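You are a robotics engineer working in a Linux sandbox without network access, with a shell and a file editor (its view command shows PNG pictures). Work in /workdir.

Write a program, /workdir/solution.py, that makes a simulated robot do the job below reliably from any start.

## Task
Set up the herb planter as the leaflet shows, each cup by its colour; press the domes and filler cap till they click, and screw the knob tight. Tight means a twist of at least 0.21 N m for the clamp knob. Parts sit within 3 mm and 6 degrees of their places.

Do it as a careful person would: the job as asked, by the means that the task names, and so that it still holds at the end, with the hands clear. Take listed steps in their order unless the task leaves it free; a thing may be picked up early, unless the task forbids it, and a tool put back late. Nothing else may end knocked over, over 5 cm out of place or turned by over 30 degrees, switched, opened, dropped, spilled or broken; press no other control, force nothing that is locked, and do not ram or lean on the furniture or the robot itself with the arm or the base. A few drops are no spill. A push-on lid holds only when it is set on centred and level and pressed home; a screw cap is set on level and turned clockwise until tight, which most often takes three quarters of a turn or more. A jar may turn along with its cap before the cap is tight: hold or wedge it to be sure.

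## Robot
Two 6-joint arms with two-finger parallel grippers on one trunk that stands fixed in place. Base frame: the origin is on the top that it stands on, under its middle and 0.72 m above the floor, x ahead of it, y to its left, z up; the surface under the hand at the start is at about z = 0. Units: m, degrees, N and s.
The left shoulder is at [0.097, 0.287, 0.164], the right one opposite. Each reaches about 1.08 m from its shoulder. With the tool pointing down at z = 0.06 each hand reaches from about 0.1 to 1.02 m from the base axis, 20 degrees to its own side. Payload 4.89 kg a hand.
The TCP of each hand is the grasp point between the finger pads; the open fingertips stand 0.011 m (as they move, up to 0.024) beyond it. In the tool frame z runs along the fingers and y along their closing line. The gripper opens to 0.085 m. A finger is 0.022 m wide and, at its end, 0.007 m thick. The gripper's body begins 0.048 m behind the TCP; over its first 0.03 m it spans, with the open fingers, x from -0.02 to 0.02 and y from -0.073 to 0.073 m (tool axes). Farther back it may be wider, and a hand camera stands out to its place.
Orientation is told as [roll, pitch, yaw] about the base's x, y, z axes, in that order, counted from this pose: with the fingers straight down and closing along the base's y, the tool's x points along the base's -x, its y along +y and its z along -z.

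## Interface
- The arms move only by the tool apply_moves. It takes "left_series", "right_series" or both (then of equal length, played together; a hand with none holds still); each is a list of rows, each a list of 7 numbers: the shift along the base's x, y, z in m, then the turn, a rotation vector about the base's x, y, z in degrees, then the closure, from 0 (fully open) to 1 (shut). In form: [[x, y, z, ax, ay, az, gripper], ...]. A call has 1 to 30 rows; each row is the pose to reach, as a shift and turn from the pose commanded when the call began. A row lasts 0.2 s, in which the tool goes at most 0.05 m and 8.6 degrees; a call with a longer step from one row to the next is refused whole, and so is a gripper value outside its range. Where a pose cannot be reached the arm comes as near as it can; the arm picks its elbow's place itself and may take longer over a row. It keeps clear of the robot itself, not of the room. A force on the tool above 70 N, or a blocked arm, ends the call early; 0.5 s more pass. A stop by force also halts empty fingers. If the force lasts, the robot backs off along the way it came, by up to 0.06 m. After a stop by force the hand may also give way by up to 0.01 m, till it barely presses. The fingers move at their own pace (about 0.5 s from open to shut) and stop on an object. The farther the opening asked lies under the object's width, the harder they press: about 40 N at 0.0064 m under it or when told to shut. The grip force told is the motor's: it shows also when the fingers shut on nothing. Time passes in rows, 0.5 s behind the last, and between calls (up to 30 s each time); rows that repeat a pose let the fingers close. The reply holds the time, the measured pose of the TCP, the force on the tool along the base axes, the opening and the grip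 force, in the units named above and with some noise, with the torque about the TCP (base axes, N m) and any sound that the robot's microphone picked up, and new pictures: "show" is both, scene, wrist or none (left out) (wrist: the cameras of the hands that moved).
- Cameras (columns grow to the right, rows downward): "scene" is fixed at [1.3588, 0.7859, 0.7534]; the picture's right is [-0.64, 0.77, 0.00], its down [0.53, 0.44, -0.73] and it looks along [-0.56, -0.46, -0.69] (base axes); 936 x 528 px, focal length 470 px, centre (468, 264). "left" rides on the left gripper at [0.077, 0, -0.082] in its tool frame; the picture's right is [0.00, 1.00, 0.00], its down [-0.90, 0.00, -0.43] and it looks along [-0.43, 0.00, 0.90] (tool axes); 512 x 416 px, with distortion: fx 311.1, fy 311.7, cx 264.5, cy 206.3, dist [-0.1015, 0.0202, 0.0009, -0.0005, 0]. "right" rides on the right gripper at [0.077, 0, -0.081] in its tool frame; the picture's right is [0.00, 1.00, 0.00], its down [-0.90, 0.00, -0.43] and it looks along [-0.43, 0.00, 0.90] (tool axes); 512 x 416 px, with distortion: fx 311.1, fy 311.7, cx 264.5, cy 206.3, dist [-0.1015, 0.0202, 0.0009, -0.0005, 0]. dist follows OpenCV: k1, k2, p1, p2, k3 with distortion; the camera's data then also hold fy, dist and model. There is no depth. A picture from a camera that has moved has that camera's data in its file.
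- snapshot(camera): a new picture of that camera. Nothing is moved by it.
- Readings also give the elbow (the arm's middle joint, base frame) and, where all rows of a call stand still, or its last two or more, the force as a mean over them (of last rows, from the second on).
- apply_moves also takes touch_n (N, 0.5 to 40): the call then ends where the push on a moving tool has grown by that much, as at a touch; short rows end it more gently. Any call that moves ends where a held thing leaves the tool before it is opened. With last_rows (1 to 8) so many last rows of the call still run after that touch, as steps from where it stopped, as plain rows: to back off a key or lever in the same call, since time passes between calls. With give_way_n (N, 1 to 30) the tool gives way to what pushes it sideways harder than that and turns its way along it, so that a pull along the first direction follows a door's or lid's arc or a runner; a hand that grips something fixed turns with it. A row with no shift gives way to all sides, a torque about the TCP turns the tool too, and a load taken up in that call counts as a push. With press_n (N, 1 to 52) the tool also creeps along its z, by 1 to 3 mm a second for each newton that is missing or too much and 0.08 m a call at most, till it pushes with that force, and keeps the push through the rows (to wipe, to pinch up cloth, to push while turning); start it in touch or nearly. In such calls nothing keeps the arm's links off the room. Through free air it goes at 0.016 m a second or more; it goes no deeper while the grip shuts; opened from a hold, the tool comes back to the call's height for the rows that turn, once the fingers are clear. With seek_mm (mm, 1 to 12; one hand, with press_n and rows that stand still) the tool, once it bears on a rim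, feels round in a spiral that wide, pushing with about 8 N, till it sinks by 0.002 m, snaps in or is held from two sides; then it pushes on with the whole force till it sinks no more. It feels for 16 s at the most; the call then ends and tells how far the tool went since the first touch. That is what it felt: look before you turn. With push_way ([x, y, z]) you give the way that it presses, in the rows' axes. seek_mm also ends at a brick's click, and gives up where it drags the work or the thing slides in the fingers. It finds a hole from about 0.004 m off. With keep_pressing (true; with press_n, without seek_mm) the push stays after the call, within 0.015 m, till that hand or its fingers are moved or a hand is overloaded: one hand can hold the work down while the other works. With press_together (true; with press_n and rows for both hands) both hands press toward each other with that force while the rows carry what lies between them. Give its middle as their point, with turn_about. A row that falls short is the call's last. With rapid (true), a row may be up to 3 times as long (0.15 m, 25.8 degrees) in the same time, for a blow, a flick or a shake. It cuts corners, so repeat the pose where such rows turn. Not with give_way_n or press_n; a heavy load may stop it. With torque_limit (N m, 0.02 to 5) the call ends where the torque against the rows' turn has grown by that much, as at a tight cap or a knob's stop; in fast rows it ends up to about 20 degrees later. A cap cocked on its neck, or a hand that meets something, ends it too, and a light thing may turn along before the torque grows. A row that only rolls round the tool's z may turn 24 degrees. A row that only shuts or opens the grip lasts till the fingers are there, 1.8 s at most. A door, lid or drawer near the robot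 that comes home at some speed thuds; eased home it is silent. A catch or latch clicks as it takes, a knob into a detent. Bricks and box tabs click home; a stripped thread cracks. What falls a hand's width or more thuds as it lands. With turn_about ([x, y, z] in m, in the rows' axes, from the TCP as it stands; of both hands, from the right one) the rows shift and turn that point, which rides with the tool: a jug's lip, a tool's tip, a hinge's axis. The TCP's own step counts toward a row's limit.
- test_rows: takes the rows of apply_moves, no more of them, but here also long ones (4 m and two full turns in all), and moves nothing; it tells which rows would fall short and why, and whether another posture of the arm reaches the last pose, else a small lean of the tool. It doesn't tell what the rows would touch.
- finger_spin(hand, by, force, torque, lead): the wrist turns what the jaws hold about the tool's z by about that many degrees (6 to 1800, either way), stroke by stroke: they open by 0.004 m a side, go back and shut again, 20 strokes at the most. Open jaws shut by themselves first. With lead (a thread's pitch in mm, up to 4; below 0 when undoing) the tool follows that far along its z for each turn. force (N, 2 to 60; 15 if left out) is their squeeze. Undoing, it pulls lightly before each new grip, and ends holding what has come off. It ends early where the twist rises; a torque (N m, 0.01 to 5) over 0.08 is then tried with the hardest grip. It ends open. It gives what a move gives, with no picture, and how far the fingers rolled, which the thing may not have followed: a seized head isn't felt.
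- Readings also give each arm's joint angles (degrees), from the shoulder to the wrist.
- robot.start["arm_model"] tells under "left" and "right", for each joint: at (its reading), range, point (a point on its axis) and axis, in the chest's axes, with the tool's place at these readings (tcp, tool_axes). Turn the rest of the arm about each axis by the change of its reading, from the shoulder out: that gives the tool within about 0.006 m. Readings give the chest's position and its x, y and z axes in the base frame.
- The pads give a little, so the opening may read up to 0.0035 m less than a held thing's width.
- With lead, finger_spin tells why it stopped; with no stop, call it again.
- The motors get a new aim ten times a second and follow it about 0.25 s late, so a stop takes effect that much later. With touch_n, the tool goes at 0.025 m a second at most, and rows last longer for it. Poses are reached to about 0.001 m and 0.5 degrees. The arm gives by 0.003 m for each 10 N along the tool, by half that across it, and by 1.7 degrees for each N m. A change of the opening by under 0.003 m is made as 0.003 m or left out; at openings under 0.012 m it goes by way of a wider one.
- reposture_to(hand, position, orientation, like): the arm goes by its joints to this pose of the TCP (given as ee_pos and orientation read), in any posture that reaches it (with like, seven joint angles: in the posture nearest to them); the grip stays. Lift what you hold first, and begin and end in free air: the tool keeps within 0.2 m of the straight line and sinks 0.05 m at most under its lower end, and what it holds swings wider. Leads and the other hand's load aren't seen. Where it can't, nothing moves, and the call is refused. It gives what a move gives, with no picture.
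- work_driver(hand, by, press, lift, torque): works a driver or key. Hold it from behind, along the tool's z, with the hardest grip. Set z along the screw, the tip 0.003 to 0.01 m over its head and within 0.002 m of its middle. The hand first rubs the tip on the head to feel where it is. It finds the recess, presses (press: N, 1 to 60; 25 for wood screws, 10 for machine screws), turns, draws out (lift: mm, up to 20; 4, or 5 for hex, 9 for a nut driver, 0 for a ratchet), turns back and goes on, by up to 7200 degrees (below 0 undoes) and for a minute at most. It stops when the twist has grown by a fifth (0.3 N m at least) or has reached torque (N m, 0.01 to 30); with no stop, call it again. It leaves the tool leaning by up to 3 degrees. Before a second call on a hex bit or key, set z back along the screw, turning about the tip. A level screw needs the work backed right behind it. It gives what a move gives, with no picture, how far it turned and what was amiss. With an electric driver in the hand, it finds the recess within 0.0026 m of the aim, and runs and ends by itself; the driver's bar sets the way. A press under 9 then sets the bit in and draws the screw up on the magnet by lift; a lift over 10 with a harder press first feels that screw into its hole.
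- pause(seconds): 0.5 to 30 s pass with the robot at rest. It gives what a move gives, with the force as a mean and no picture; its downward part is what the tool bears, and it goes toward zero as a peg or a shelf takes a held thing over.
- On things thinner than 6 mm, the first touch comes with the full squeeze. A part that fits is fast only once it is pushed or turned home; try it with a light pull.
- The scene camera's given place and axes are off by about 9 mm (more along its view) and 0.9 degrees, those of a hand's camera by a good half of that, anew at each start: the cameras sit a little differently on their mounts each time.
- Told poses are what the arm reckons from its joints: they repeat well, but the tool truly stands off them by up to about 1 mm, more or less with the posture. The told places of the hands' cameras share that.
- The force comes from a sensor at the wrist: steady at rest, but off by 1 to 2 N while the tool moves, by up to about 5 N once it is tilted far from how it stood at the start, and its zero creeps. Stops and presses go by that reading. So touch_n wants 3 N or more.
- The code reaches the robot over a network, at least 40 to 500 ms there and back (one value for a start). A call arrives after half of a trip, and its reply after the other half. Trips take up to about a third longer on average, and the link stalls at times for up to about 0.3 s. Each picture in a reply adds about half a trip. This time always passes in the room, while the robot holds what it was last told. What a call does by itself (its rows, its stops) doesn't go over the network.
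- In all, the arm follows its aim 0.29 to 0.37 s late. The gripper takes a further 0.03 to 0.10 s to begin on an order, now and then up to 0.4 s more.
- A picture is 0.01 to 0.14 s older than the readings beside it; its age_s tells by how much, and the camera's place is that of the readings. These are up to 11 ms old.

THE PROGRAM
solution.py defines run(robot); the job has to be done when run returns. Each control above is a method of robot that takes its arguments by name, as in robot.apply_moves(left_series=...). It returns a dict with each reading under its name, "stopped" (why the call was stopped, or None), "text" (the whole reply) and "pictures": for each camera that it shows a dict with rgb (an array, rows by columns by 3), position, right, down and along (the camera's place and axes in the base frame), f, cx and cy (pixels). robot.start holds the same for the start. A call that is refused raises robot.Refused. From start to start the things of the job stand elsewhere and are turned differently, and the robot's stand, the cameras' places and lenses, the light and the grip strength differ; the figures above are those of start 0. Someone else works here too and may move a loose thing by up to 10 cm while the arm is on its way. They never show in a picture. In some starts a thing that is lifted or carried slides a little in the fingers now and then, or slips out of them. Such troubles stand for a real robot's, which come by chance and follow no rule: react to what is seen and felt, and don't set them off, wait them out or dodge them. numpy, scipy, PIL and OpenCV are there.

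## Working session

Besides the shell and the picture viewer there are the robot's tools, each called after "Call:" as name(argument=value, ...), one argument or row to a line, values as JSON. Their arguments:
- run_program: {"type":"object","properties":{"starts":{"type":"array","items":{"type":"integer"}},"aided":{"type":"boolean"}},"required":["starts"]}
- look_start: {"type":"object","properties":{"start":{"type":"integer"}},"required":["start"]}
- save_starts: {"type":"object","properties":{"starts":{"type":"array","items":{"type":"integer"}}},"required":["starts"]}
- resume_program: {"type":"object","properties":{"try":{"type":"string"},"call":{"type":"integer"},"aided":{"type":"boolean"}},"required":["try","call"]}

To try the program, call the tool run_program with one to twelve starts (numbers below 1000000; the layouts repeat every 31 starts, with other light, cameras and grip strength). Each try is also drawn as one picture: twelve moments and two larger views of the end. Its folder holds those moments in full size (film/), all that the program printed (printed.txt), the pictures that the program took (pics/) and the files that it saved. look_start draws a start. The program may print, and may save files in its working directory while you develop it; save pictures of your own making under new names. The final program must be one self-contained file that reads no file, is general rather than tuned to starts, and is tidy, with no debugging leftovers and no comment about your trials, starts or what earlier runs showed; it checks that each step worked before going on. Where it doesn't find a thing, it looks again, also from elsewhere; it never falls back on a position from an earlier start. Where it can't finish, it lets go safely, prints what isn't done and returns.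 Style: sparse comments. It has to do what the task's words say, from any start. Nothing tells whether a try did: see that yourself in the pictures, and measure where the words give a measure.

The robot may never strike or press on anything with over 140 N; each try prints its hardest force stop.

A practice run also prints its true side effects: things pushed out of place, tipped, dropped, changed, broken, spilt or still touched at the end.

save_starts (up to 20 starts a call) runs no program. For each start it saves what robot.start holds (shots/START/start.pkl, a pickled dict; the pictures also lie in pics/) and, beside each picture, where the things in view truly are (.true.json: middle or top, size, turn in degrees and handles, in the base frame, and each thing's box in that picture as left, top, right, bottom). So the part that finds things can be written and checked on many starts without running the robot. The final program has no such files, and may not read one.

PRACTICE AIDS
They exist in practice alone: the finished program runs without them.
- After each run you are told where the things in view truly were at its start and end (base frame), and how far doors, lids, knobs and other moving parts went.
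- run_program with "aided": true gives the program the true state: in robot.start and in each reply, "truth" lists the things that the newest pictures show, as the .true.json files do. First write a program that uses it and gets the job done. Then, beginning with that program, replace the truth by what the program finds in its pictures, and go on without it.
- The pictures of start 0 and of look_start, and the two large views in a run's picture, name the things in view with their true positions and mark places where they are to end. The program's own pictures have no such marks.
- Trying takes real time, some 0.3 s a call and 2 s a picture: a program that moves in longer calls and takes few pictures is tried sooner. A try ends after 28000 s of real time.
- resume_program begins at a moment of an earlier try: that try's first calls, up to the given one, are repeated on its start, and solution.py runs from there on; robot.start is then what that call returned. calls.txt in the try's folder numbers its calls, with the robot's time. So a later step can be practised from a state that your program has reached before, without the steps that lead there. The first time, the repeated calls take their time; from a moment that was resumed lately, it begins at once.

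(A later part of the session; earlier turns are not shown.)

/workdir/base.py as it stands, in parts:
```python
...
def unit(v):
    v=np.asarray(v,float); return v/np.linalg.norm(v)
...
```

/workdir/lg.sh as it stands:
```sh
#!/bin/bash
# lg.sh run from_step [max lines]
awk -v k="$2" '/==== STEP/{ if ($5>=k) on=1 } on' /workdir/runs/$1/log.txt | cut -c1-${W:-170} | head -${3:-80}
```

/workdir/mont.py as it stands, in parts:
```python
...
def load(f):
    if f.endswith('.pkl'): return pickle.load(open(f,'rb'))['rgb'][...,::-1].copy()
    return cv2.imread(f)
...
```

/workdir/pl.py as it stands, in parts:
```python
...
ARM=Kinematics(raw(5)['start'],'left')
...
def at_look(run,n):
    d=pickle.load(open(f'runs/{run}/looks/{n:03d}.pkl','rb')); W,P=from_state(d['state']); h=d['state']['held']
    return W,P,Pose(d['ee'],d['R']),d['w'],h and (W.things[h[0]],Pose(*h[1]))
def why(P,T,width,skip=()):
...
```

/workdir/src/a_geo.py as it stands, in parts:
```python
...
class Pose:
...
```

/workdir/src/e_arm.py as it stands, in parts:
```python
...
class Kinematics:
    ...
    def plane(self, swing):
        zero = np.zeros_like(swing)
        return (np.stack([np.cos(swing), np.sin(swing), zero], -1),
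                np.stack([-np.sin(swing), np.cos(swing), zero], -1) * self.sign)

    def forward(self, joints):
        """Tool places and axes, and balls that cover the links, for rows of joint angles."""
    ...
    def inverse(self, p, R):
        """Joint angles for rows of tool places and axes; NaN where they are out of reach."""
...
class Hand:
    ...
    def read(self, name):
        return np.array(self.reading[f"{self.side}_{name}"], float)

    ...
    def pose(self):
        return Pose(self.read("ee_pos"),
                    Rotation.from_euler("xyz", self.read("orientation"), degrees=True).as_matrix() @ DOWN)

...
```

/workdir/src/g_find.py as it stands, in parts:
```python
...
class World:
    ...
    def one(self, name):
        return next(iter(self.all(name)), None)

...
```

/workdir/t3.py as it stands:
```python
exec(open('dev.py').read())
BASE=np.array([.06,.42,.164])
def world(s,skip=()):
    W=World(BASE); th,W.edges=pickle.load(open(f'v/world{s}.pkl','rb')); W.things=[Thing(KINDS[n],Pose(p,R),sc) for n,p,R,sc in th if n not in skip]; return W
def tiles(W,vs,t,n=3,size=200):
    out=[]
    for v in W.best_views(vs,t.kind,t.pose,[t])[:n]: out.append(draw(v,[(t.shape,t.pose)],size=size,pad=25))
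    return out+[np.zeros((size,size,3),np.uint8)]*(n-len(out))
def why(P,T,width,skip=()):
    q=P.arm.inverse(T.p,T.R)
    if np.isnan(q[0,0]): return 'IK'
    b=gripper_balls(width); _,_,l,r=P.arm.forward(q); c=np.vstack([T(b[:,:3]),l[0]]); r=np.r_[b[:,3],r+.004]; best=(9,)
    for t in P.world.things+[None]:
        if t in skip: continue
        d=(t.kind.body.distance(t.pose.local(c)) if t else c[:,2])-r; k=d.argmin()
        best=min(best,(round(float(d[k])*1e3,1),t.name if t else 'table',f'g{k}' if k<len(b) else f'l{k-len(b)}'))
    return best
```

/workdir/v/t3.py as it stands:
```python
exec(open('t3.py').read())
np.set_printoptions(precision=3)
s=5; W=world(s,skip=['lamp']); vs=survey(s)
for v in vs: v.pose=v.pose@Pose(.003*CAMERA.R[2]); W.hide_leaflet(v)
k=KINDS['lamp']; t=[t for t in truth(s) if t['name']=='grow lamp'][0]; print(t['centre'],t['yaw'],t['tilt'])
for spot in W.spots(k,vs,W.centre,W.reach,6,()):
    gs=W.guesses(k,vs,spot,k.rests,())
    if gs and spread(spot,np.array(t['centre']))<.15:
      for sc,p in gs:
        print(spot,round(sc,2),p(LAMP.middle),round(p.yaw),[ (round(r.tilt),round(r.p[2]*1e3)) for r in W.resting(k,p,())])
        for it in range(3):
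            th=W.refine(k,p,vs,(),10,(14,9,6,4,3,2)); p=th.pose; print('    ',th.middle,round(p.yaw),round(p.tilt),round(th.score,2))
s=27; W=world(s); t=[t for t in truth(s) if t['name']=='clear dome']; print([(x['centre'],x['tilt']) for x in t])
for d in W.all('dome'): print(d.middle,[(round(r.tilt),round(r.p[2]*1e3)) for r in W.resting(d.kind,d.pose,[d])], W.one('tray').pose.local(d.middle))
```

```bash
cd /workdir && for s in 8 9 11 7 3 2; do echo == $s; W=165 ./lg.sh 016_start$s 18 400 | grep -vE "hold|anchor|sight|stopped touch|isn't to be seen|resting|aside" | head -16; done
```

```text
== 8
72 162s ==== STEP 18 knob cpu 30
79 177s grip knob tilt 23 direct False w 29.7/29.8 [-0.6  0.3  0.7] [ 0.   0.7 -0.8] 35.1
93 205s grip knob tilt 0 direct True w 30.0/29.8 [-0.1 -0.   0.1] [-0.2 -0.2  0.5] 35.5
96 210s host post [ 1.4 -1.4 -0. ] -0.01 0.55
99 214s host post [0. 0. 0.] 0.00 0.00
101 218s down knob left 7.3 [0.3 0.2] [-0.3 -0.7  1.1] [ 0.1 -0.  -0. ] 35.3
103 223s back left 9.13 q 159.1 w 0.0 [-1.  2. -2.] [-2.4 -0.4  0. ] stopped in row 17 (left hand): the held thing left the tool; the comma
104 224s stopped stopped in row 4 (left hand): the held thing left the tool; the commanded pose is now the measured one
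104 224s MISHAP Mishap the knob slipped out
112 238s look_for knob [(array([0.7, 0.6, 0. ]), np.float64(0.3287867611435473))]
136 282s track tank 0.12 [(array([28.9,  1. ,  0. ]), 0, 0.65)]
337 658s END cpu 66
== 9
72 157s ==== STEP 18 knob cpu 29
79 174s grip knob tilt 7 direct False w 29.9/29.8 [ 0.2 -0.  -0.3] [ 0.3 -0.2  0.5] 37.1
93 200s grip knob tilt 0 direct True w 29.9/29.8 [-0.5  0.2  0.2] [-0.5  0.2  0.9] 37.4
96 206s host post [ 1.3 -0.4 -0. ] 0.01 0.45
99 209s host post [0. 0. 0.] 0.00 0.00
103 216s down knob left 7.8 [0.3 0.1] [-0.2  0.5  1. ] [-0.1  0.   0. ] 38.3
105 221s back left 9.72 q 119.1 w 0.0 [-5.  1.  3.] [0.1 0.3 0.9] stopped in row 17 (left hand): the held thing left the tool; the comma
106 223s MISHAP Mishap the knob slipped out
114 235s look_for knob []
142 284s track tank 0.12 [(array([ 29.1, -10.4,   0. ]), 0, 0.63)]
375 715s END cpu 68
== 11
72 165s ==== STEP 18 knob cpu 38
79 182s grip knob tilt 15 direct False w 29.3/29.8 [ 0.2 -1.   0.6] [ 0.8 -0.7  0.8] 32.5
93 208s grip knob tilt 0 direct True w 29.3/29.8 [ 0.3 -0.4  0.8] [ 0.7 -0.1  1.1] 32.1
96 214s host post [ 1.9 -1.3 -0. ] 0.01 0.60
99 217s host post [0. 0. 0.] 0.00 0.00
104 226s down knob left 7.5 [ 0.4 -0.2] [ 0.4 -0.7  1.7] [0.1 0.1 0. ] 33.0
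106 231s back left 9.23 q 159.0 w 0.0 [ 6. -1.  1.] [-0.1 -0.5  1.7] stopped in row 17 (left hand): the held thing left the tool; the comma
107 233s MISHAP Mishap the knob slipped out
115 245s look_for knob []
139 288s track tank 0.06 [(array([34.2,  3.8,  0. ]), 0, 0.65)]
139 288s track pump 0.39 [(array([ 3.2, -6.6, -0. ]), 0, 0.57)]
238 472s track dome 0.50 []
338 655s track dome 0.49 []
340 664s END cpu 75
== 7
85 167s ==== STEP 18 knob cpu 32
92 182s grip knob tilt 15 direct False w 29.7/29.8 [-0.2 -0.3  0.4] [ 0.5 -0.2  0.7] 30.2
106 206s grip knob tilt 0 direct True w 29.7/29.8 [-0.  -0.8  0. ] [0.2 0.  0.6] 28.7
109 211s host post [-1.3 -1.6 -0. ] -0.00 0.60
112 214s host post [0. 0. 0.] 0.00 0.00
117 221s down knob left 7.1 [ 0.7 -0.2] [ 0.2 -0.2  0.8] [0. 0. 0.] 29.7
119 226s back left 8.85 q 167.2 w 29.7 [  2.   7. -43.] [-0.8  1.3 -0.2] 
120 227s touch left 8.75 q 167.0 w 29.7 [ -9.   4. -35.] [-0.4  1.4  0.3] stopped in row 4 (left hand): the force on the tool changed by as much
121 229s start 5 left 7.55 q 113.7 w 29.7 [-23.  27.   7.] [-0.8 -1.4  4.8] 
122 231s start 5 left 7.44 q 58.2 w 29.2 [-5. 40.  7.] [-2.1 -0.1  5.4] 
123 233s start 5 left 7.15 q 2.9 w 29.2 [-4.  6.  5.] [-2.2  0.5  4.7] 
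124 236s start 5 left 6.75 q -52.6 w 29.2 [ 2. 12.  4.] [-1.8  1.5  4.9] 
125 238s start 5 left 6.55 q -107.4 w 29.2 [ 1. 28.  5.] [-0.7  1.   4.9] 
126 240s start 5 left 6.35 q -161.8 w 29.2 [ 4. 21.  5.] [-0.6  0.4  5.3] 
128 241s eased left 6.45 q -162.3 w 29.2 [20.  8.  4.] [0.1 0.9 0.4] 
132 253s regrip left 6.35 q 168.2 w 29.2 [-4.  1.  2.] [0.3 0.3 1.1] 
== 3
66 144s ==== STEP 18 knob cpu 31
73 159s grip knob tilt 13 direct False w 29.6/29.8 [ 0.2  0.7 -0.1] [ 0.  -0.8 -0.4] 38.8
87 183s grip knob tilt 0 direct True w 29.6/29.8 [ 0.2 -0.2  0.5] [ 0.2 -1.  -0.1] 38.9
90 188s host post [ 1.3 -1.6 -0. ] 0.00 0.60
93 191s host post [0. 0. 0.] 0.00 0.00
98 198s down knob left 11.8 [-0.1  0.5] [-0.2 -0.7  0.1] [ 0.1 -0.   0. ] 38.4
100 202s back left 13.53 q 167.2 w 29.6 [ 8. -2.  0.] [-0.2 -0.5 -1.3] 
101 204s touch left 11.83 q 167.1 w 29.6 [ 4. -3.  1.] [-0.2 -0.1 -0.6] stopped in row 5 (left hand): the force on the tool changed by as much
102 206s start 5 left 11.83 q 112.8 w 29.6 [13. -3.  0.] [-0.6  0.4  4.4] 
103 208s start 5 left 11.94 q 58.2 w 29.6 [4. 5. 2.] [2.1 0.2 3.7] 
104 210s start 5 left 11.94 q 2.6 w 29.6 [ 7. -3.  2.] [ 1.8 -0.5  4. ] 
105 212s start 5 left 11.64 q -52.9 w 29.6 [-1. -1.  2.] [ 0.3 -0.8  6.8] 
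106 214s start 5 left 11.84 q -108.3 w 29.6 [10.  8.  3.] [-0.4 -1.9  6. ] 
107 216s start 5 left 11.84 q -162.8 w 29.6 [5. 0. 2.] [-0.5 -1.7  4.3] 
109 218s eased left 11.84 q -162.8 w 29.6 [2. 1. 1.] [-0.2 -1.3  1.7] 
110 219s heard: thud
== 2
70 153s ==== STEP 18 knob cpu 31
77 167s grip knob tilt 0 direct True w 29.1/29.8 [ 0.  -0.   0.5] [ 0.3 -0.2 -0.1] 28.8
80 172s host post [ 0.1 -0.9 -0. ] -0.00 0.48
83 176s host post [0. 0. 0.] 0.00 0.00
88 183s down knob left 11.9 [-0.2 -0.7] [-0.4 -0.5  0.3] [ 0.1 -0.   0. ] 29.1
91 190s back left 13.65 q 167.2 w 29.1 [-1. -3.  1.] [-0.3  0.1 -0.2] 
92 192s touch left 11.75 q 167.1 w 29.1 [ 4. -1.  1.] [ 0.  -0.2  0.2] stopped in row 5 (left hand): the force on the tool changed by as much
93 194s start 5 left 11.75 q 112.5 w 29.1 [ 4. -7.  2.] [-0.1  0.   6.9] 
94 197s start 5 left 6.85 q 57.4 w 29.1 [ 1. -3.  5.] [-0.6 -0.3  4.7] 
95 199s start 5 left 6.65 q 2.8 w 29.1 [-3.  0.  4.] [-1.  -0.3  5.4] 
96 201s start 5 left 6.55 q -52.3 w 29.1 [20.  7.  3.] [-0.5  0.5  5.1] 
97 203s start 5 left 6.35 q -107.1 w 28.8 [ 9. -1.  4.] [-1.   0.3  5.6] 
98 206s start 5 left 6.15 q -162.5 w 28.8 [30. 14.  4.] [-0.8  1.   5.1] 
100 207s eased left 6.25 q -162.5 w 28.8 [26. 10.  2.] [-0.2  0.5 -0.3] 
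104 220s regrip left 6.25 q 168.0 w 28.8 [ -4. -10.   1.] [-0.6  0.2 -0.2] 
106 229s sweep left 4.95 q -162.2 w 28.8 [ 7. -5.  5.] [-1.1 -0.3  3.4] 
```

View /workdir/runs/016_start1/film.png

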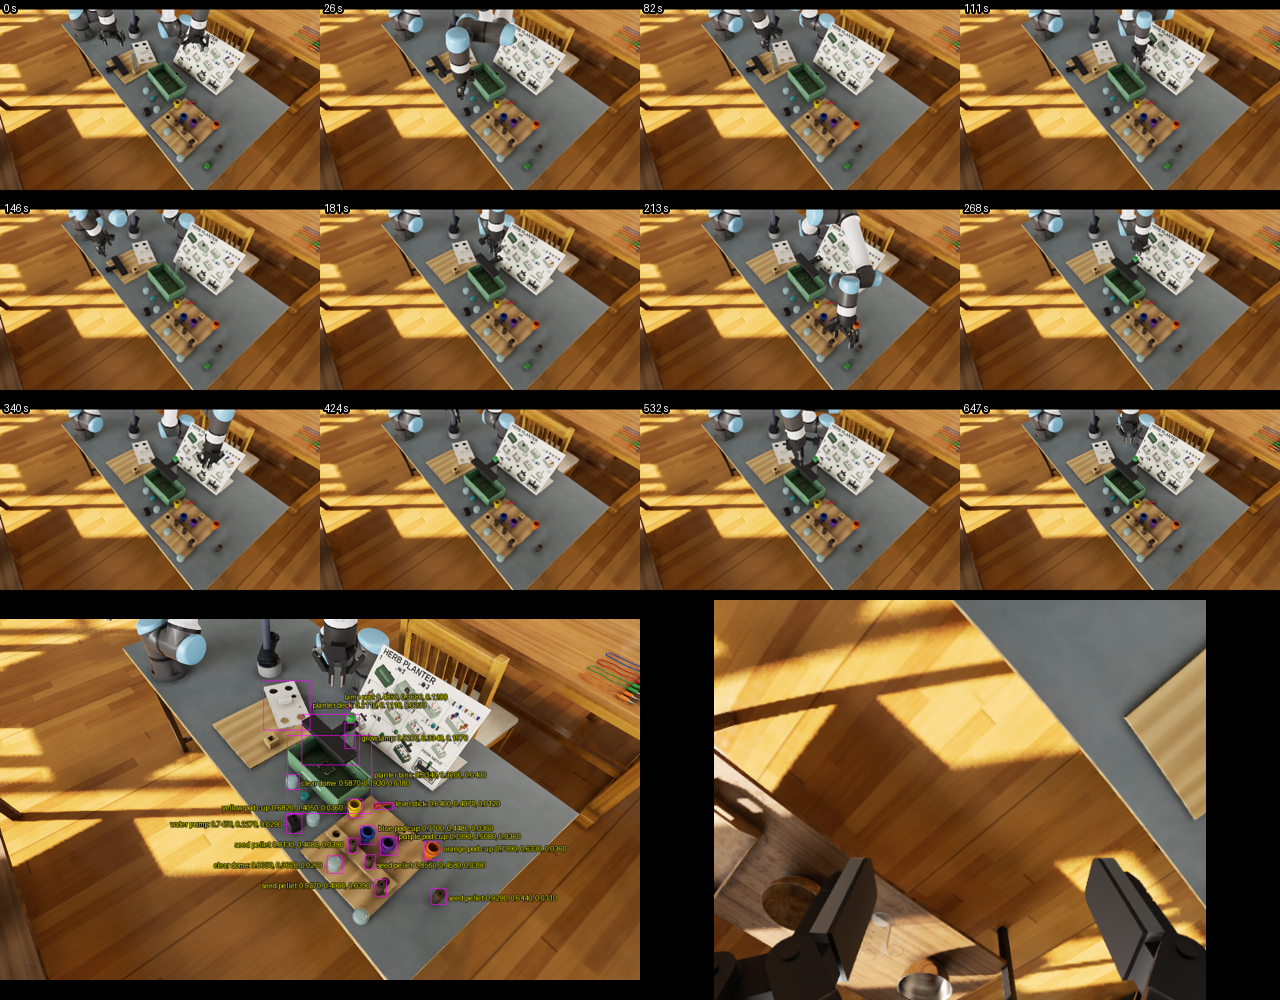

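```bash
cd /workdir && for s in 13 19 10 6 2; do echo == $s; W=135 ./lg.sh 016_start$s 18 400 | grep -E "down|sweep|twist|MISH|heard|back|eased" | grep -v "to be seen" | head -22; done; echo == 7;  W=190 ./lg.sh 016_start7 18 400 | tail -n +32 | grep -vE "hold|anchor|sight|regrip|before" | head -30
```

```text
== 13
80 189s MISHAP Mishap the knob has swung in the fingers
121 269s down knob left 11.9 [0.2 0.2] [-0.5 -0.4  0.8] [ 0.1 -0.   0. ] 41.6
123 272s back left 13.29 q 168.0 w 29.4 [8. 2. 0.] [ 0.1 -0.5 -0.1] 
132 290s eased left 6.29 q -162.4 w 29.4 [-24.  -4.   4.] [ 0.5 -2.1  2.4] 
138 314s sweep left 3.59 q -162.4 w 29.4 [ 6. -2.  4.] [-0.2 -1.   3.2] 
145 347s sweep left 2.19 q -161.8 w 29.4 [ 6. 11.  4.] [ 0.1 -1.   3. ] 
152 380s sweep left -0.01 q -162.0 w 29.4 [9. 2. 2.] [-0.9 -1.6  3. ] 
159 414s sweep left -1.81 q -161.9 w 29.4 [6. 4. 2.] [-0.4 -1.3  2.8] 
166 448s sweep left -3.91 q -161.8 w 29.4 [8. 1. 4.] [-1.  -1.6  3.1] 
173 482s sweep left -5.71 q -97.1 w 29.4 [  8.   2. -18.] [ 1.  -1.7  0.3] stopped in row 8 (left hand): the torque grew by the amount 
179 493s twist 0.15 left -6.11 q 99.5 w 29.4 [ 1. -1.  5.] [-0.1  0.1  0.3] stopped in row 4 (left hand): the torque grew by the amount
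183 498s twist 0.22 left -6.01 q 98.4 w 29.4 [ 0. -1.  6.] [-0.5  0.  -0.1] stopped in row 4 (left hand): the torque grew by the amount
187 505s twist 0.3 left -5.81 q 94.8 w 29.4 [3. 2. 0.] [ 0.3 -0.1  0.1] stopped in row 8 (left hand): the torque grew by the amount ask
191 514s twist 0.4 left -5.60 q 85.2 w 29.1 [10.  0.  4.] [ 0.2 -0.4 -0.2] stopped in row 17 (left hand): the torque grew by the amount
196 532s twist 0.5 left -5.71 q 60.4 w 28.8 [ 5.  6. 39.] [ 1.6 -0.7  0. ] 
206 543s MISHAP Mishap the knob isn't on its seat
223 573s MISHAP Mishap the hand was stopped
234 591s down knob left -0.7 [-0.9  0.4] [ 0.2 -0.4 -2.1] [0.1 0.  0.1] 40.9
236 594s back left 0.85 q 168.1 w 28.8 [-19.  -6. -23.] [-0.5 -0.8 -2.6] 
245 612s eased left -0.65 q -159.8 w 29.1 [ 4.  9. 24.] [ 0.7 -0.2  0.4] 
250 626s sweep left -0.64 q 166.5 w 29.4 [ 12. -10.  -4.] [1.1 0.1 0. ] stopped in row 2 (left hand): the torque grew by the amount ask
255 633s twist 0.15 left -0.04 q 98.7 w 30.1 [ 3.  5. 12.] [1.3 0.9 0.4] stopped in row 3 (left hand): the torque grew by the amount as
== 19
96 216s down knob left 7.4 [ 0.3 -0.2] [ 0.8 -0.5  1.2] [ 0.1  0.1 -0. ] 30.9
98 221s back left 8.87 q 167.2 w 29.7 [  6.   0. -44.] [ 2.9 -1.1 -2.3] 
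107 238s eased left 5.97 q -162.4 w 29.7 [-12. -12.   1.] [ 1.3 -0.1  2.8] 
113 262s sweep left 4.27 q -162.6 w 29.7 [-25.  -2.   2.] [ 0.  -1.1  3.5] 
120 295s sweep left 1.97 q -162.0 w 29.7 [-7. -3.  1.] [-0.3 -1.8  2.9] 
127 328s sweep left -0.03 q -162.2 w 29.7 [-7.  2.  2.] [ 0.4 -1.6  3.2] 
134 361s sweep left -1.73 q -161.8 w 29.7 [ -8. -19.   2.] [ 0.1 -0.1  2.7] 
141 393s sweep left -4.13 q -162.0 w 29.0 [-3.  0.  3.] [0.4 0.2 0.7] 
147 418s sweep left -5.13 q -35.2 w 29.0 [ -2.  -4. -20.] [1.4 0.2 0.6] stopped in row 23 (left hand): the torque grew by the amount as
152 426s twist 0.15 left -5.03 q 99.1 w 30.1 [-4.  5.  0.] [ 0.7  0.3 -0.1] stopped in row 4 (left hand): the torque grew by the amount
156 430s twist 0.22 left -4.73 q 97.7 w 30.1 [ 0.  6. -1.] [0.3 0.1 0.4] stopped in row 5 (left hand): the torque grew by the amount as
160 436s twist 0.3 left -4.63 q 94.1 w 30.1 [7. 5. 5.] [ 0.4 -1.1 -0.1] stopped in row 8 (left hand): the torque grew by the amount ask
164 448s twist 0.4 left -4.53 q 75.1 w 29.0 [-2. -8.  4.] [-0.8  0.1  0.7] stopped in row 30 (left hand): the torque grew by the amount
168 456s twist 0.5 left -4.43 q 66.3 w 28.7 [  3. -13.   2.] [-0.9  0.3  0.1] stopped in row 15 (left hand): the torque grew by the amo
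173 471s twist 0.7 left -4.43 q 42.2 w 29.0 [ 3. -5. 43.] [-0.9  3.   0.3] 
== 10
88 187s down knob left 7.5 [0.4 0.2] [ 0.4  0.3 -0.8] [-0.1  0.1  0. ] 40.8
90 193s back left 9.64 q 166.9 w 29.2 [-12.  -5.   0.] [-0.8 -1.2  0.4] 
99 210s eased left 6.34 q -162.6 w 29.2 [-25.   5.   3.] [-0.3 -2.9  1.3] 
105 233s sweep left 5.04 q -161.8 w 29.2 [-9.  2.  3.] [ 0.  -1.4 -0.1] 
111 255s sweep left 2.94 q -161.9 w 28.8 [-11.  12.   2.] [ 0.2 -2.5  0.5] 
118 287s sweep left 1.44 q -161.7 w 28.8 [-19.  15.   4.] [ 0.  -2.2  3.1] 
125 318s sweep left -0.56 q -162.4 w 28.8 [ 4. 33.  4.] [-0.8 -1.8  3.3] 
132 350s sweep left -2.16 q -162.2 w 28.8 [ 1. 36.  4.] [-0.5 -2.   3.7] 
138 374s sweep left -3.46 q -31.5 w 28.8 [-5.  2. -2.] [ 0.1 -0.5  0.9] stopped in row 22 (left hand): the torque grew by the amount as
143 382s twist 0.15 left -3.46 q 98.2 w 29.9 [-3.  6.  7.] [0.1 0.2 0.5] stopped in row 5 (left hand): the torque grew by the amount as
147 386s twist 0.22 left -3.35 q 96.8 w 29.9 [-7.  8. 10.] [-0.2  0.5 -0.3] stopped in row 4 (left hand): the torque grew by the amount
151 392s twist 0.3 left -3.25 q 93.6 w 29.9 [-2.  2. 12.] [-0.4  0.6  0.1] stopped in row 7 (left hand): the torque grew by the amount 
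155 401s twist 0.4 left -3.25 q 81.0 w 29.2 [ 4. -3. 15.] [-0.2  0.5  0.1] stopped in row 20 (left hand): the torque grew by the amount
159 409s twist 0.5 left -2.95 q 71.4 w 28.8 [-3. -3.  2.] [0.3 0.4 0.2] stopped in row 17 (left hand): the torque grew by the amount as
164 423s twist 0.7 left -3.05 q 47.4 w 29.2 [-7.  8. 45.] [1.6 0.2 1.1] 
== 6
76 170s MISHAP Mishap the knob isn't gripped well
110 227s down knob left 7.1 [-0.2 -0.3] [-0.1 -0.3  0.8] [ 0.1 -0.   0. ] 43.3
112 232s back left 9.34 q 166.9 w 28.9 [ 4. -1.  0.] [ 0.3 -0.4 -0.6] 
121 249s eased left 6.04 q -162.7 w 28.9 [ 4. -1.  2.] [-0.2 -0.6  0.3] 
127 273s sweep left 4.54 q -162.3 w 28.9 [ 1. 13.  5.] [-1.5 -0.9  3.2] 
134 305s sweep left 2.54 q -162.4 w 28.9 [ 8. 13.  6.] [-1.6 -1.6  3.1] 
141 337s sweep left 0.64 q -162.4 w 28.9 [ 0. 26.  6.] [-1.8 -2.   4.6] 
148 371s sweep left -2.46 q -161.7 w 28.9 [ 4. 17.  3.] [-1.7 -1.4  2.7] 
155 402s sweep left -4.66 q -162.3 w 28.9 [ 4. 30.  3.] [-2.  -1.3  2.9] 
161 427s sweep left -6.16 q -29.2 w 28.9 [  6.   8. -20.] [ 1.8 -0.8  0.3] stopped in row 22 (left hand): the torque grew by the amount
166 435s twist 0.15 left -5.86 q 98.2 w 30.0 [10. -4.  7.] [-0.4 -0.6 -0.5] stopped in row 5 (left hand): the torque grew by the amount
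170 440s twist 0.22 left -5.76 q 96.8 w 29.6 [15. -1. 12.] [-0.4 -0.6 -0.4] stopped in row 4 (left hand): the torque grew by the amount
174 448s twist 0.3 left -5.46 q 86.3 w 29.3 [15. -3.  8.] [-0.3 -0.5 -0.3] stopped in row 18 (left hand): the torque grew by the amount
178 454s twist 0.4 left -5.66 q 82.0 w 28.9 [20.  2. 22.] [0.1 0.1 0. ] stopped in row 9 (left hand): the torque grew by the amount ask
182 461s twist 0.5 left -5.46 q 75.2 w 29.3 [ 8. -6. 16.] [ 0.6  0.1 -0.7] stopped in row 12 (left hand): the torque grew by the amount
187 474s twist 0.7 left -5.45 q 51.0 w 29.3 [ 9.  0. 39.] [ 1.6 -0.6 -0.8] 
== 2
88 183s down knob left 11.9 [-0.2 -0.7] [-0.4 -0.5  0.3] [ 0.1 -0.   0. ] 29.1
91 190s back left 13.65 q 167.2 w 29.1 [-1. -3.  1.] [-0.3  0.1 -0.2] 
100 207s eased left 6.25 q -162.5 w 28.8 [26. 10.  2.] [-0.2  0.5 -0.3] 
106 229s sweep left 4.95 q -162.2 w 28.8 [ 7. -5.  5.] [-1.1 -0.3  3.4] 
112 252s sweep left 3.55 q -162.0 w 28.8 [3. 7. 4.] [-0.1  0.2  3.4] 
119 284s sweep left 0.95 q -161.9 w 29.1 [  9. -10.   4.] [-0.9 -0.2  2.9] 
126 315s sweep left -1.15 q -161.9 w 29.1 [13. -4.  4.] [-0.7 -0.2  3.1] 
133 346s sweep left -3.75 q -161.5 w 29.1 [ 8. -3.  3.] [-0.4  0.2  3.4] 
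140 376s sweep left -5.45 q -110.3 w 29.1 [10. -3.  0.] [-0.2 -0.6  0.5] stopped in row 12 (left hand): the torque grew by the amount a
146 386s twist 0.15 left -5.05 q 98.2 w 29.1 [ 2. -4. 11.] [-0.7  0.   0.2] stopped in row 4 (left hand): the torque grew by the amount
150 390s twist 0.22 left -4.85 q 97.1 w 29.1 [ 2. -6. 10.] [-0.8  0.3 -0.2] stopped in row 4 (left hand): the torque grew by the amount
154 395s twist 0.3 left -4.75 q 94.9 w 29.1 [ 1.  0. 15.] [-0.6  0.5  0. ] stopped in row 5 (left hand): the torque grew by the amount 
158 402s twist 0.4 left -4.65 q 88.4 w 29.1 [ 4.  1. 12.] [ 0.4  0.2 -0.3] stopped in row 12 (left hand): the torque grew by the amount
162 411s twist 0.5 left -4.65 q 77.8 w 29.4 [ 4. -5. 16.] [ 0.2  0.  -0.2] stopped in row 18 (left hand): the torque grew by the amount
167 425s twist 0.7 left -4.65 q 53.3 w 29.1 [-3. -8. 36.] [ 2.9  1.1 -0.2] 
177 435s MISHAP Mishap the knob isn't on its seat
180 443s MISHAP Mishap the knob is gone
== 7
140 285s sweep left 3.25 q -161.9 w 29.2 [-6. 22.  2.] [-0.9  0.3  1.1] 
147 316s sweep left 1.45 q -161.9 w 29.2 [-5. 17.  2.] [-0.6  0.3  2.9] 
154 346s sweep left -0.15 q -162.0 w 28.8 [1. 4. 4.] [0.2 0.3 3.3] 
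161 378s sweep left -2.45 q -162.1 w 28.8 [-3. 12.  6.] [0.6 0.7 3.4] 
167 404s sweep left -3.45 q -23.1 w 28.8 [-12.  -4. -20.] [-0.7  0.6  0.5] stopped in row 20 (left hand): the torque grew by the amount asked; th
172 412s twist 0.15 left -3.85 q 98.5 w 29.2 [-1.  4.  2.] [ 0.   0.2 -0.2] stopped in row 5 (left hand): the torque grew by the amount asked; the
176 416s twist 0.22 left -3.75 q 96.9 w 29.2 [-2.  6. 11.] [0.2 0.5 0. ] stopped in row 5 (left hand): the torque grew by the amount asked; the
180 421s twist 0.3 left -3.76 q 93.3 w 29.2 [-6.  2. 11.] [0.4 1.1 0. ] stopped in row 8 (left hand): the torque grew by the amount asked; the
184 428s twist 0.4 left -3.76 q 86.8 w 28.8 [ 5.  7. 14.] [1.  0.2 0. ] stopped in row 12 (left hand): the torque grew by the amount asked; th
189 443s twist 0.5 left -3.77 q 62.4 w 29.2 [ 2.  8. 37.] [ 1.  -1.4  0.2] 
195 448s confirm knob [-0.7  0.2 -0. ] tilt 0.6 yaw -0.0 0.18
199 452s host post [0. 0. 0.] 0.00 0.00
199 452s confirm knob [-0.4 -0.1 -0. ] tilt 0.7 yaw 0.0 0.15
199 452s MISHAP Mishap the knob isn't on its seat
202 456s track tank 0.00 [(array([-32.3, -23.4,   0. ]), 0, 0.49)]
207 466s grip knob tilt 1 direct True w 29.2/29.8 [-0.6  0.6  1. ] [0.5 0.6 1.2] 29.9
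210 470s host post [-0.6  0.3  0. ] 0.01 0.48
210 470s MISHAP Mishap the knob has slid in the fingers
211 472s resting [154, 248]
212 476s stopped stopped in row 13 (left hand): the force on the tool passed its limit at 85 N (the readings are from after the
212 476s MISHAP Mishap the hand was stopped
213 477s resting [154, 248]
214 480s stopped stopped in row 10 (left hand): the force on the tool passed its limit at 70 N (the readings are from after the
214 480s MISHAP Mishap the hand was stopped
215 482s resting [154, 248]
216 484s stopped stopped in row 7 (left hand): the force on the tool passed its limit at 92 N (the readings are from after the 
216 484s MISHAP Mishap the hand was stopped
217 486s resting [154, 248]
218 489s stopped stopped in row 7 (left hand): the force on the tool passed its limit at 101 N (the readings are from after the
218 489s MISHAP Mishap the knob slipped out
```

```bash
cd /workdir && cat pl.py sh.sh; W=200 ./lg.sh 016_start1 18 16; sed -n '88,104p' runs/016_start1/calls.txt | cut -c1-200; ls runs/016_start1 runs/016_start1/looks
```

```text
exec(open('t3.py').read())
import time
np.set_printoptions(precision=0,suppress=True)
ARM=Kinematics(raw(5)['start'],'left')
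def from_state(st):
    W=World(BASE); W.edges=st['edges']
    for n,p,R,sc,home in st['things']:
        t=Thing(SEATED_DECK if n=='deck' and home else KINDS[n],Pose(p,turn(turn_of(R))),sc); t.home=home; W.things.append(t)
    return W,Planner(W,ARM)
def at_look(run,n):
    d=pickle.load(open(f'runs/{run}/looks/{n:03d}.pkl','rb')); W,P=from_state(d['state']); h=d['state']['held']
    return W,P,Pose(d['ee'],d['R']),d['w'],h and (W.things[h[0]],Pose(*h[1]))
def why(P,T,width,skip=()):
    q=P.arm.inverse(T.p,T.R)
    if np.isnan(q[0,0]): return 'IK'
    b=gripper_balls(width); _,_,l,r=P.arm.forward(q); c=np.vstack([T(b[:,:3]),l[0]]); r=np.r_[b[:,3],r+.004]; out=[]
    for t in P.world.things+[None]:
        if t in skip: continue
        d=(t.kind.body.distance(t.pose.local(c)) if t else c[:,2])-r; k=d.argmin()
        out.append((round(float(d[k])*1e3,1),t.name if t else 'table',f'g{k}' if k<len(b) else f'l{k-len(b)}'))
    return sorted(out)[:3],q[0]
#!/bin/bash
# sh.sh run from_call to_call [width]
awk -v a=$2 -v b=$3 '$1>=a && $1<=b' /workdir/runs/$1/log.txt | cut -c1-${4:-170}
88 181s ==== STEP 18 knob cpu 39
90 186s sight knob [-0.2  0.4 -0. ] tilt 0 score 0.83
92 189s sight knob [-0.1 -0.3  0. ] tilt 0 score 0.84
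94 195s stopped stopped in row 8 (left hand): the arm was blocked (upper arm on something outside); the commanded pose is now 
94 195s MISHAP Mishap the hand was stopped
97 198s sight knob [ 0.1 -0.2 -0. ] tilt 0 score 0.81
99 201s sight knob [ 0.1 -0.2  0. ] tilt 0 score 0.84
102 209s stopped stopped in row 8 (left hand): the arm was blocked (upper arm on something outside); the commanded pose is now 
102 209s MISHAP Mishap the hand was stopped
105 213s sight knob [-0.2  0.3  0. ] tilt 0 score 0.82
107 216s sight knob [ 0.1 -0.1 -0. ] tilt 0 score 0.83
110 223s grip knob tilt 23 direct False w 30.0/29.8 [-0.2  0.5  0.9] [0.3 0.5 1.1] 28.8
111 224s resting [6]
113 229s hold knob [ 0.1 -0.1  0.1] -0.1 0.65 [ 0.4 -0.3 -0. ] 0.0 0.67
115 233s stopped touch
115 233s aside knob [709.9 655.1   0. ] tilt 0 tool 23 [ 0.3  0.  -0.1]
88 181.1 s snapshot
89 186.5 s apply_moves
90 186.6 s snapshot
91 189.0 s apply_moves
92 189.2 s snapshot
93 190.6 s apply_moves
94 194.6 s apply_moves
95 196.3 s apply_moves
96 198.5 s apply_moves
97 198.6 s snapshot
98 201.4 s apply_moves
99 201.5 s snapshot
100 202.9 s apply_moves
101 204.1 s apply_moves
102 209.1 s apply_moves
103 210.8 s apply_moves
104 213.2 s apply_moves
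runs/016_start1:
calls.txt
film
film.png
log.txt
looks
pics
printed.txt
solution.py
state16.pkl
state17.pkl
state18.pkl

runs/016_start1/looks:
004.pkl
006.pkl
008.pkl
010.pkl
012.pkl
014.pkl
016.pkl
018.pkl
020.pkl
022.pkl
024.pkl
026.pkl
028.pkl
030.pkl
032.pkl
034.pkl
040.pkl
050.pkl
052.pkl
054.pkl
062.pkl
064.pkl
066.pkl
068.pkl
070.pkl
077.pkl
080.pkl
088.pkl
090.pkl
092.pkl
097.pkl
099.pkl
105.pkl
107.pkl
113.pkl
119.pkl
121.pkl
127.pkl
130.pkl
142.pkl
144.pkl
146.pkl
148.pkl
150.pkl
152.pkl
154.pkl
156.pkl
158.pkl
160.pkl
162.pkl
164.pkl
166.pkl
168.pkl
170.pkl
172.pkl
174.pkl
176.pkl
178.pkl
180.pkl
182.pkl
184.pkl
186.pkl
188.pkl
190.pkl
192.pkl
194.pkl
196.pkl
198.pkl
200.pkl
202.pkl
205.pkl
207.pkl
209.pkl
211.pkl
213.pkl
215.pkl
217.pkl
219.pkl
221.pkl
223.pkl
225.pkl
227.pkl
229.pkl
231.pkl
234.pkl
236.pkl
238.pkl
240.pkl
242.pkl
244.pkl
246.pkl
248.pkl
250.pkl
252.pkl
254.pkl
256.pkl
258.pkl
260.pkl
263.pkl
265.pkl
267.pkl
269.pkl
271.pkl
273.pkl
275.pkl
277.pkl
279.pkl
281.pkl
283.pkl
285.pkl
287.pkl
289.pkl
292.pkl
294.pkl
296.pkl
298.pkl
300.pkl
302.pkl
304.pkl
306.pkl
308.pkl
310.pkl
312.pkl
314.pkl
316.pkl
318.pkl
321.pkl
323.pkl
325.pkl
327.pkl
329.pkl
331.pkl
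333.pkl
335.pkl
337.pkl
339.pkl
341.pkl
343.pkl
345.pkl
347.pkl
```

```bash
cd /workdir && cat > v/t41.py <<'E'
exec(open('pl.py').read())
np.set_printoptions(precision=3)
for n in (92,99,107):
    W,P,T,w,h=at_look('016_start1',n)
    k=W.one('knob'); print(n,T.p,k.pose.p,W.one('leaflet').pose.p,W.one('leaflet').pose.yaw, W.one('leaflet').score)
    for d in (0,.02,.04,.06,.08): print('  ',d,why(P,T@Pose(d*Z),.046,[k]))
E
python v/t41.py; ls runs/016_start1/film
```

```text
92 [0.986 0.601 0.103] [1.022 0.586 0.   ] [0.416 0.505 0.   ] 47.61197955278034 0.738325575820801
   0 ([(32.7, 'leaflet', 'l6'), (43.2, 'pellet', 'g4'), (50.8, 'post', 'l13')], array([-23.236,  61.962,  37.515, 115.604,  74.388, 136.809]))
   0.02 ([(31.5, 'leaflet', 'l6'), (35.1, 'pellet', 'g18'), (41.9, 'post', 'l13')], array([-22.879,  64.064,  36.121, 116.407,  74.487, 137.165]))
   0.04 ([(30.3, 'leaflet', 'l6'), (32.7, 'post', 'l13'), (34.2, 'lamp', 'l12')], array([-22.527,  66.294,  34.433, 117.043,  74.586, 137.516]))
   0.06 ([(22.5, 'post', 'l14'), (24.0, 'lamp', 'l12'), (24.2, 'table', 'g26')], array([-22.179,  68.67 ,  32.411, 117.489,  74.684, 137.862]))
   0.08 ([(5.7, 'table', 'g26'), (7.3, 'post', 'l14'), (13.0, 'lamp', 'l12')], array([-21.836,  71.22 ,  29.993, 117.711,  74.781, 138.203]))
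99 [0.987 0.595 0.1  ] [ 1.022  0.586 -0.   ] [0.416 0.505 0.   ] 47.61197955278034 0.738325575820801
   0 ([(35.0, 'leaflet', 'l7'), (39.6, 'pellet', 'g4'), (45.7, 'pellet', 'g45')], array([-22.443,  60.859,  40.759, 119.739,  76.255, 144.979]))
   0.02 ([(32.6, 'pellet', 'g19'), (33.9, 'leaflet', 'l7'), (39.2, 'pellet', 'g46')], array([-22.125,  63.07 ,  39.163, 120.427,  76.354, 145.29 ]))
   0.04 ([(30.4, 'pellet', 'g20'), (32.7, 'leaflet', 'l7'), (35.2, 'post', 'l13')], array([-21.812,  65.402,  37.281, 120.949,  76.452, 145.596]))
   0.06 ([(20.8, 'table', 'g0'), (22.7, 'pellet', 'g52'), (25.2, 'lamp', 'l12')], array([-21.504,  67.872,  35.074, 121.283,  76.549, 145.897]))
   0.08 ([(2.3, 'table', 'g0'), (11.5, 'post', 'l14'), (14.0, 'lamp', 'l12')], array([-21.2  ,  70.509,  32.481, 121.396,  76.645, 146.193]))
107 [0.986 0.592 0.1  ] [1.022 0.586 0.   ] [0.416 0.505 0.   ] 47.61197955278034 0.738325575820801
   0 ([(36.5, 'leaflet', 'l7'), (39.9, 'pellet', 'g4'), (41.8, 'pellet', 'g45')], array([-21.471,  59.728,  43.451, 123.287,  79.241, 153.222]))
   0.02 ([(29.7, 'pellet', 'g18'), (35.4, 'leaflet', 'l7'), (38.8, 'pellet', 'g46')], array([-21.219,  62.016,  41.718, 123.887,  79.328, 153.463]))
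   0.04 ([(28.2, 'pellet', 'g20'), (34.1, 'leaflet', 'l7'), (38.1, 'post', 'l13')], array([-20.971,  64.42 ,  39.707, 124.324,  79.413, 153.699]))
   0.06 ([(21.3, 'table', 'g0'), (23.0, 'pellet', 'g52'), (27.8, 'post', 'l13')], array([-20.728,  66.955,  37.381, 124.575,  79.497, 153.932]))
   0.08 ([(2.8, 'table', 'g0'), (16.7, 'post', 'l14'), (18.3, 'lamp', 'l13')], array([-20.488,  69.648,  34.682, 124.61 ,  79.58 , 154.16 ]))
00_0s.png
01_26s.png
02_82s.png
03_111s.png
04_146s.png
05_181s.png
06_213s.png
07_268s.png
08_340s.png
09_424s.png
10_532s.png
11_647s.png
```

```bash
cd /workdir && cat > v/t41.py <<'E'
exec(open('pl.py').read())
np.set_printoptions(precision=3)
for n in (92,99,107):
    W,P,T,w,h=at_look('016_start1',n)
    for d in (.07,.08):
        G=T@Pose(d*Z); q=ARM.inverse(G.p,G.R); _,_,l,r=ARM.forward(q); a,b=l[0,2],l[0,16]
        out=[]
        for nm in ('post','lamp','leaflet'):
            t=W.one(nm); pts=t.pose(t.shape.points); u=np.clip((pts-a)@unit(b-a),0,.425); off=pts-a-np.outer(u,unit(b-a)); dist=np.linalg.norm(off,axis=1); k=dist.argmin()
            left=ARM.plane(-np.radians(q[:,0]))[1][0]
            out.append(f'{nm} {dist[k]*1e3:.0f} at {u[k]*1e3:.0f} lateral {off[k]@left*1e3:.0f}')
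        print(n,d,out)
print(ARM.base, l[0,2], l[0,16], W.one('post').pose.p)
m=pickle.load(open('arm_model.pkl','rb'));print(np.array(m['left']['point']))
E
python v/t41.py; python -c "
from PIL import Image
im=Image.open('/workdir/runs/016_start1/film/06_213s.png');print(im.size);im.crop((330,0,750,420)).resize((1050,1050),Image.LANCZOS).save('/workdir/v/m.png')"
```

```text
92 0.07 ['post 78 at 349 lateral -38', 'lamp 79 at 327 lateral -29', 'leaflet 83 at 128 lateral 76']
92 0.08 ['post 71 at 351 lateral -37', 'lamp 72 at 329 lateral -28', 'leaflet 82 at 129 lateral 74']
99 0.07 ['post 81 at 350 lateral -34', 'lamp 82 at 328 lateral -25', 'leaflet 85 at 129 lateral 78']
99 0.08 ['post 73 at 352 lateral -33', 'lamp 75 at 330 lateral -25', 'leaflet 84 at 129 lateral 75']
107 0.07 ['post 85 at 350 lateral -30', 'lamp 86 at 329 lateral -21', 'leaflet 88 at 129 lateral 80']
107 0.08 ['post 77 at 353 lateral -29', 'lamp 79 at 331 lateral -20', 'leaflet 87 at 130 lateral 80']
[0.06  0.42  0.164] [0.108 0.291 0.164] [0.482 0.43  0.312] [0.454 0.386 0.02 ]
[[0.06  0.42  0.   ]
 [0.128 0.3   0.   ]
 [0.128 0.3   0.   ]
 [0.039 0.4   0.424]
 [0.38  0.592 0.442]
 [0.442 0.481 0.442]
 [0.529 0.53  0.342]]
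(640, 400)
```

View /workdir/v/m.png

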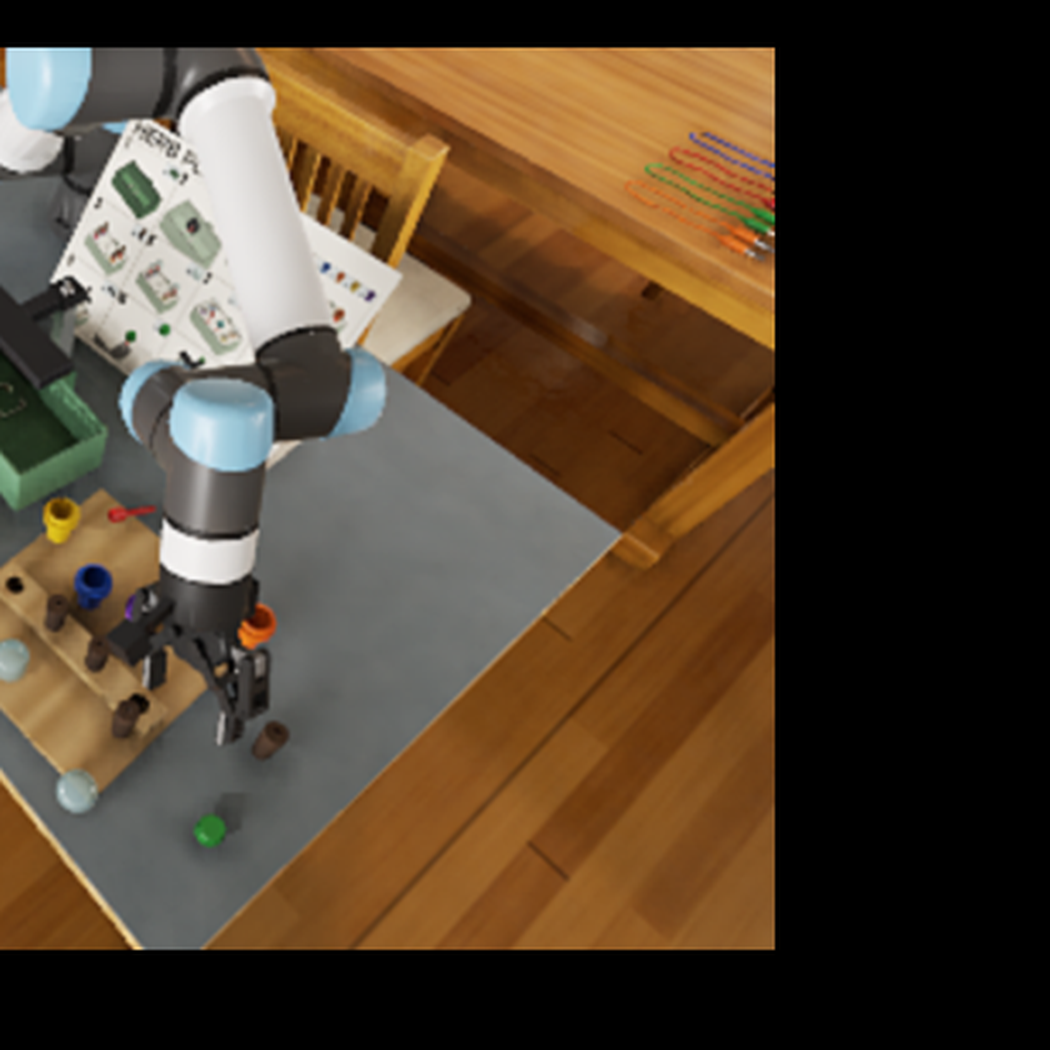

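```bash
cd /workdir && grep -H "blocked" runs/*/log.txt runs/*/printed.txt 2>/dev/null | cut -c1-190 | head -30; grep -H -E "leaflet|make_way" runs/01[3-6]*/log.txt | cut -c1-150 | head -50
```

```text
runs/013_start22/log.txt:349 691s stopped stopped in row 9 (left hand): the arm was blocked (forearm on something outside); the commanded pose is now th
runs/013_start22/log.txt:354 699s stopped stopped in row 9 (left hand): the arm was blocked (forearm on something outside); the commanded pose is now th
runs/013_start22/log.txt:359 708s stopped stopped in row 9 (left hand): the arm was blocked (forearm on something outside); the commanded pose is now th
runs/013_start22/log.txt:364 717s stopped stopped in row 9 (left hand): the arm was blocked (forearm on something outside); the commanded pose is now th
runs/013_start22/log.txt:369 726s stopped stopped in row 9 (left hand): the arm was blocked (forearm on something outside); the commanded pose is now th
runs/013_start22/log.txt:374 734s stopped stopped in row 9 (left hand): the arm was blocked (forearm on something outside); the commanded pose is now th
runs/013_start22/log.txt:379 743s stopped stopped in row 9 (left hand): the arm was blocked (forearm on something outside); the commanded pose is now th
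runs/013_start22/log.txt:384 752s stopped stopped in row 9 (left hand): the arm was blocked (forearm on something outside); the commanded pose is now th
runs/013_start22/log.txt:389 760s stopped stopped in row 9 (left hand): the arm was blocked (forearm on something outside); the commanded pose is now th
runs/013_start22/log.txt:394 769s stopped stopped in row 9 (left hand): the arm was blocked (forearm on something outside); the commanded pose is now th
runs/013_start22/log.txt:399 778s stopped stopped in row 9 (left hand): the arm was blocked (forearm on something outside); the commanded pose is now th
runs/013_start22/log.txt:403 785s stopped stopped in row 9 (left hand): the arm was blocked (forearm on something outside); the commanded pose is now th
runs/013_start22/log.txt:407 792s stopped stopped in row 9 (left hand): the arm was blocked (forearm on something outside); the commanded pose is now th
runs/013_start5/log.txt:42 105s stopped stopped in row 7 (left hand): the arm was blocked (forearm on something outside); the commanded pose is now th
runs/016_start1/log.txt:94 195s stopped stopped in row 8 (left hand): the arm was blocked (upper arm on something outside); the commanded pose is now 
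runs/016_start1/log.txt:102 209s stopped stopped in row 8 (left hand): the arm was blocked (upper arm on something outside); the commanded pose is now 
runs/013_start0/log.txt:33 77s make_way ['pump', 'dome'] 2 [70.7 70.7 -0. ]
runs/013_start0/log.txt:37 87s track leaflet 0.42 []
runs/013_start0/log.txt:37 87s leaflet True [ 1.2 -0.  -0. ] -0.054750140294721916 0.42448151914104015
runs/013_start0/log.txt:41 99s leaflet grip 0.0026 [0.5 1.  0.1] [-0.  -0.1 -0. ]
runs/013_start0/log.txt:42 103s leaflet carried 0.0026 [ 0.4 -0.3 -2.4] [0.1 0.1 0. ]
runs/013_start0/log.txt:49 113s track leaflet 0.46 [(array([-55.9, -77.4,   0. ]), 0, 0.28)]
runs/013_start0/log.txt:49 113s leaflet True [-2.4  0.1 -0. ] 0.30520155827741746 0.4631923744817438
runs/013_start0/log.txt:357 681s make_way [] 0 None
runs/013_start0/log.txt:357 681s make_way [] 0 None
runs/013_start0/log.txt:357 681s make_way [] 0 None
runs/013_start0/log.txt:357 681s make_way [] 0 None
runs/013_start0/log.txt:357 681s make_way [] 0 None
runs/013_start0/log.txt:357 681s make_way [] 0 None
runs/013_start0/log.txt:357 681s make_way [] 0 None
runs/013_start0/log.txt:357 681s make_way [] 0 None
runs/013_start0/log.txt:357 681s make_way [] 0 None
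runs/013_start0/log.txt:357 681s make_way [] 0 None
runs/013_start13/log.txt:512 1023s make_way ['post'] 0 None
runs/013_start26/log.txt:367 705s make_way [] 0 None
runs/013_start26/log.txt:370 720s make_way [] 0 None
runs/013_start26/log.txt:373 734s make_way [] 0 None
runs/013_start26/log.txt:376 747s make_way [] 0 None
runs/013_start26/log.txt:379 755s make_way [] 0 None
runs/013_start26/log.txt:382 764s make_way [] 0 None
runs/013_start26/log.txt:385 771s make_way [] 0 None
runs/013_start26/log.txt:386 776s make_way [] 0 None
runs/013_start26/log.txt:387 780s make_way [] 0 None
runs/013_start26/log.txt:388 784s make_way [] 0 None
runs/013_start28/log.txt:240 420s make_way ['pellet'] 1 [28.3 28.3  0. ]
runs/013_start28/log.txt:244 429s track leaflet 0.44 [(array([-5.8,  0.8, -0. ]), 0, 0.44)]
runs/013_start28/log.txt:244 429s leaflet True [ 0.2  3.3 -0. ] 1.419831924596778 0.4437212064541876
runs/013_start28/log.txt:246 436s MISHAP2 Mishap the leaflet isn't where it was seen
runs/013_start28/log.txt:249 446s make_way ['pellet'] 1 [28.3 28.3  0. ]
runs/013_start28/log.txt:253 455s track leaflet 0.35 []
runs/013_start28/log.txt:253 455s leaflet True [0.1 6.2 0. ] 0.172010596400483 0.3520891475267074
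runs/013_start28/log.txt:255 462s MISHAP2 Mishap the leaflet isn't where it was seen
runs/015_start13/log.txt:175 396s make_way [] 0 None
runs/015_start13/log.txt:178 405s make_way [] 0 None
runs/015_start13/log.txt:181 415s make_way [] 0 None
runs/015_start13/log.txt:184 425s make_way [] 0 None
runs/015_start13/log.txt:187 435s make_way [] 0 None
runs/015_start13/log.txt:190 445s make_way [] 0 None
runs/015_start13/log.txt:193 455s make_way [] 0 None
runs/016_start3/log.txt:123 252s make_way [] 0 None
runs/016_start3/log.txt:126 261s make_way [] 0 None
runs/016_start3/log.txt:129 269s make_way [] 0 None
runs/016_start3/log.txt:132 277s make_way [] 0 None
runs/016_start3/log.txt:135 286s make_way [] 0 None
runs/016_start3/log.txt:138 294s make_way [] 0 None
runs/016_start3/log.txt:141 302s make_way [] 0 None
```

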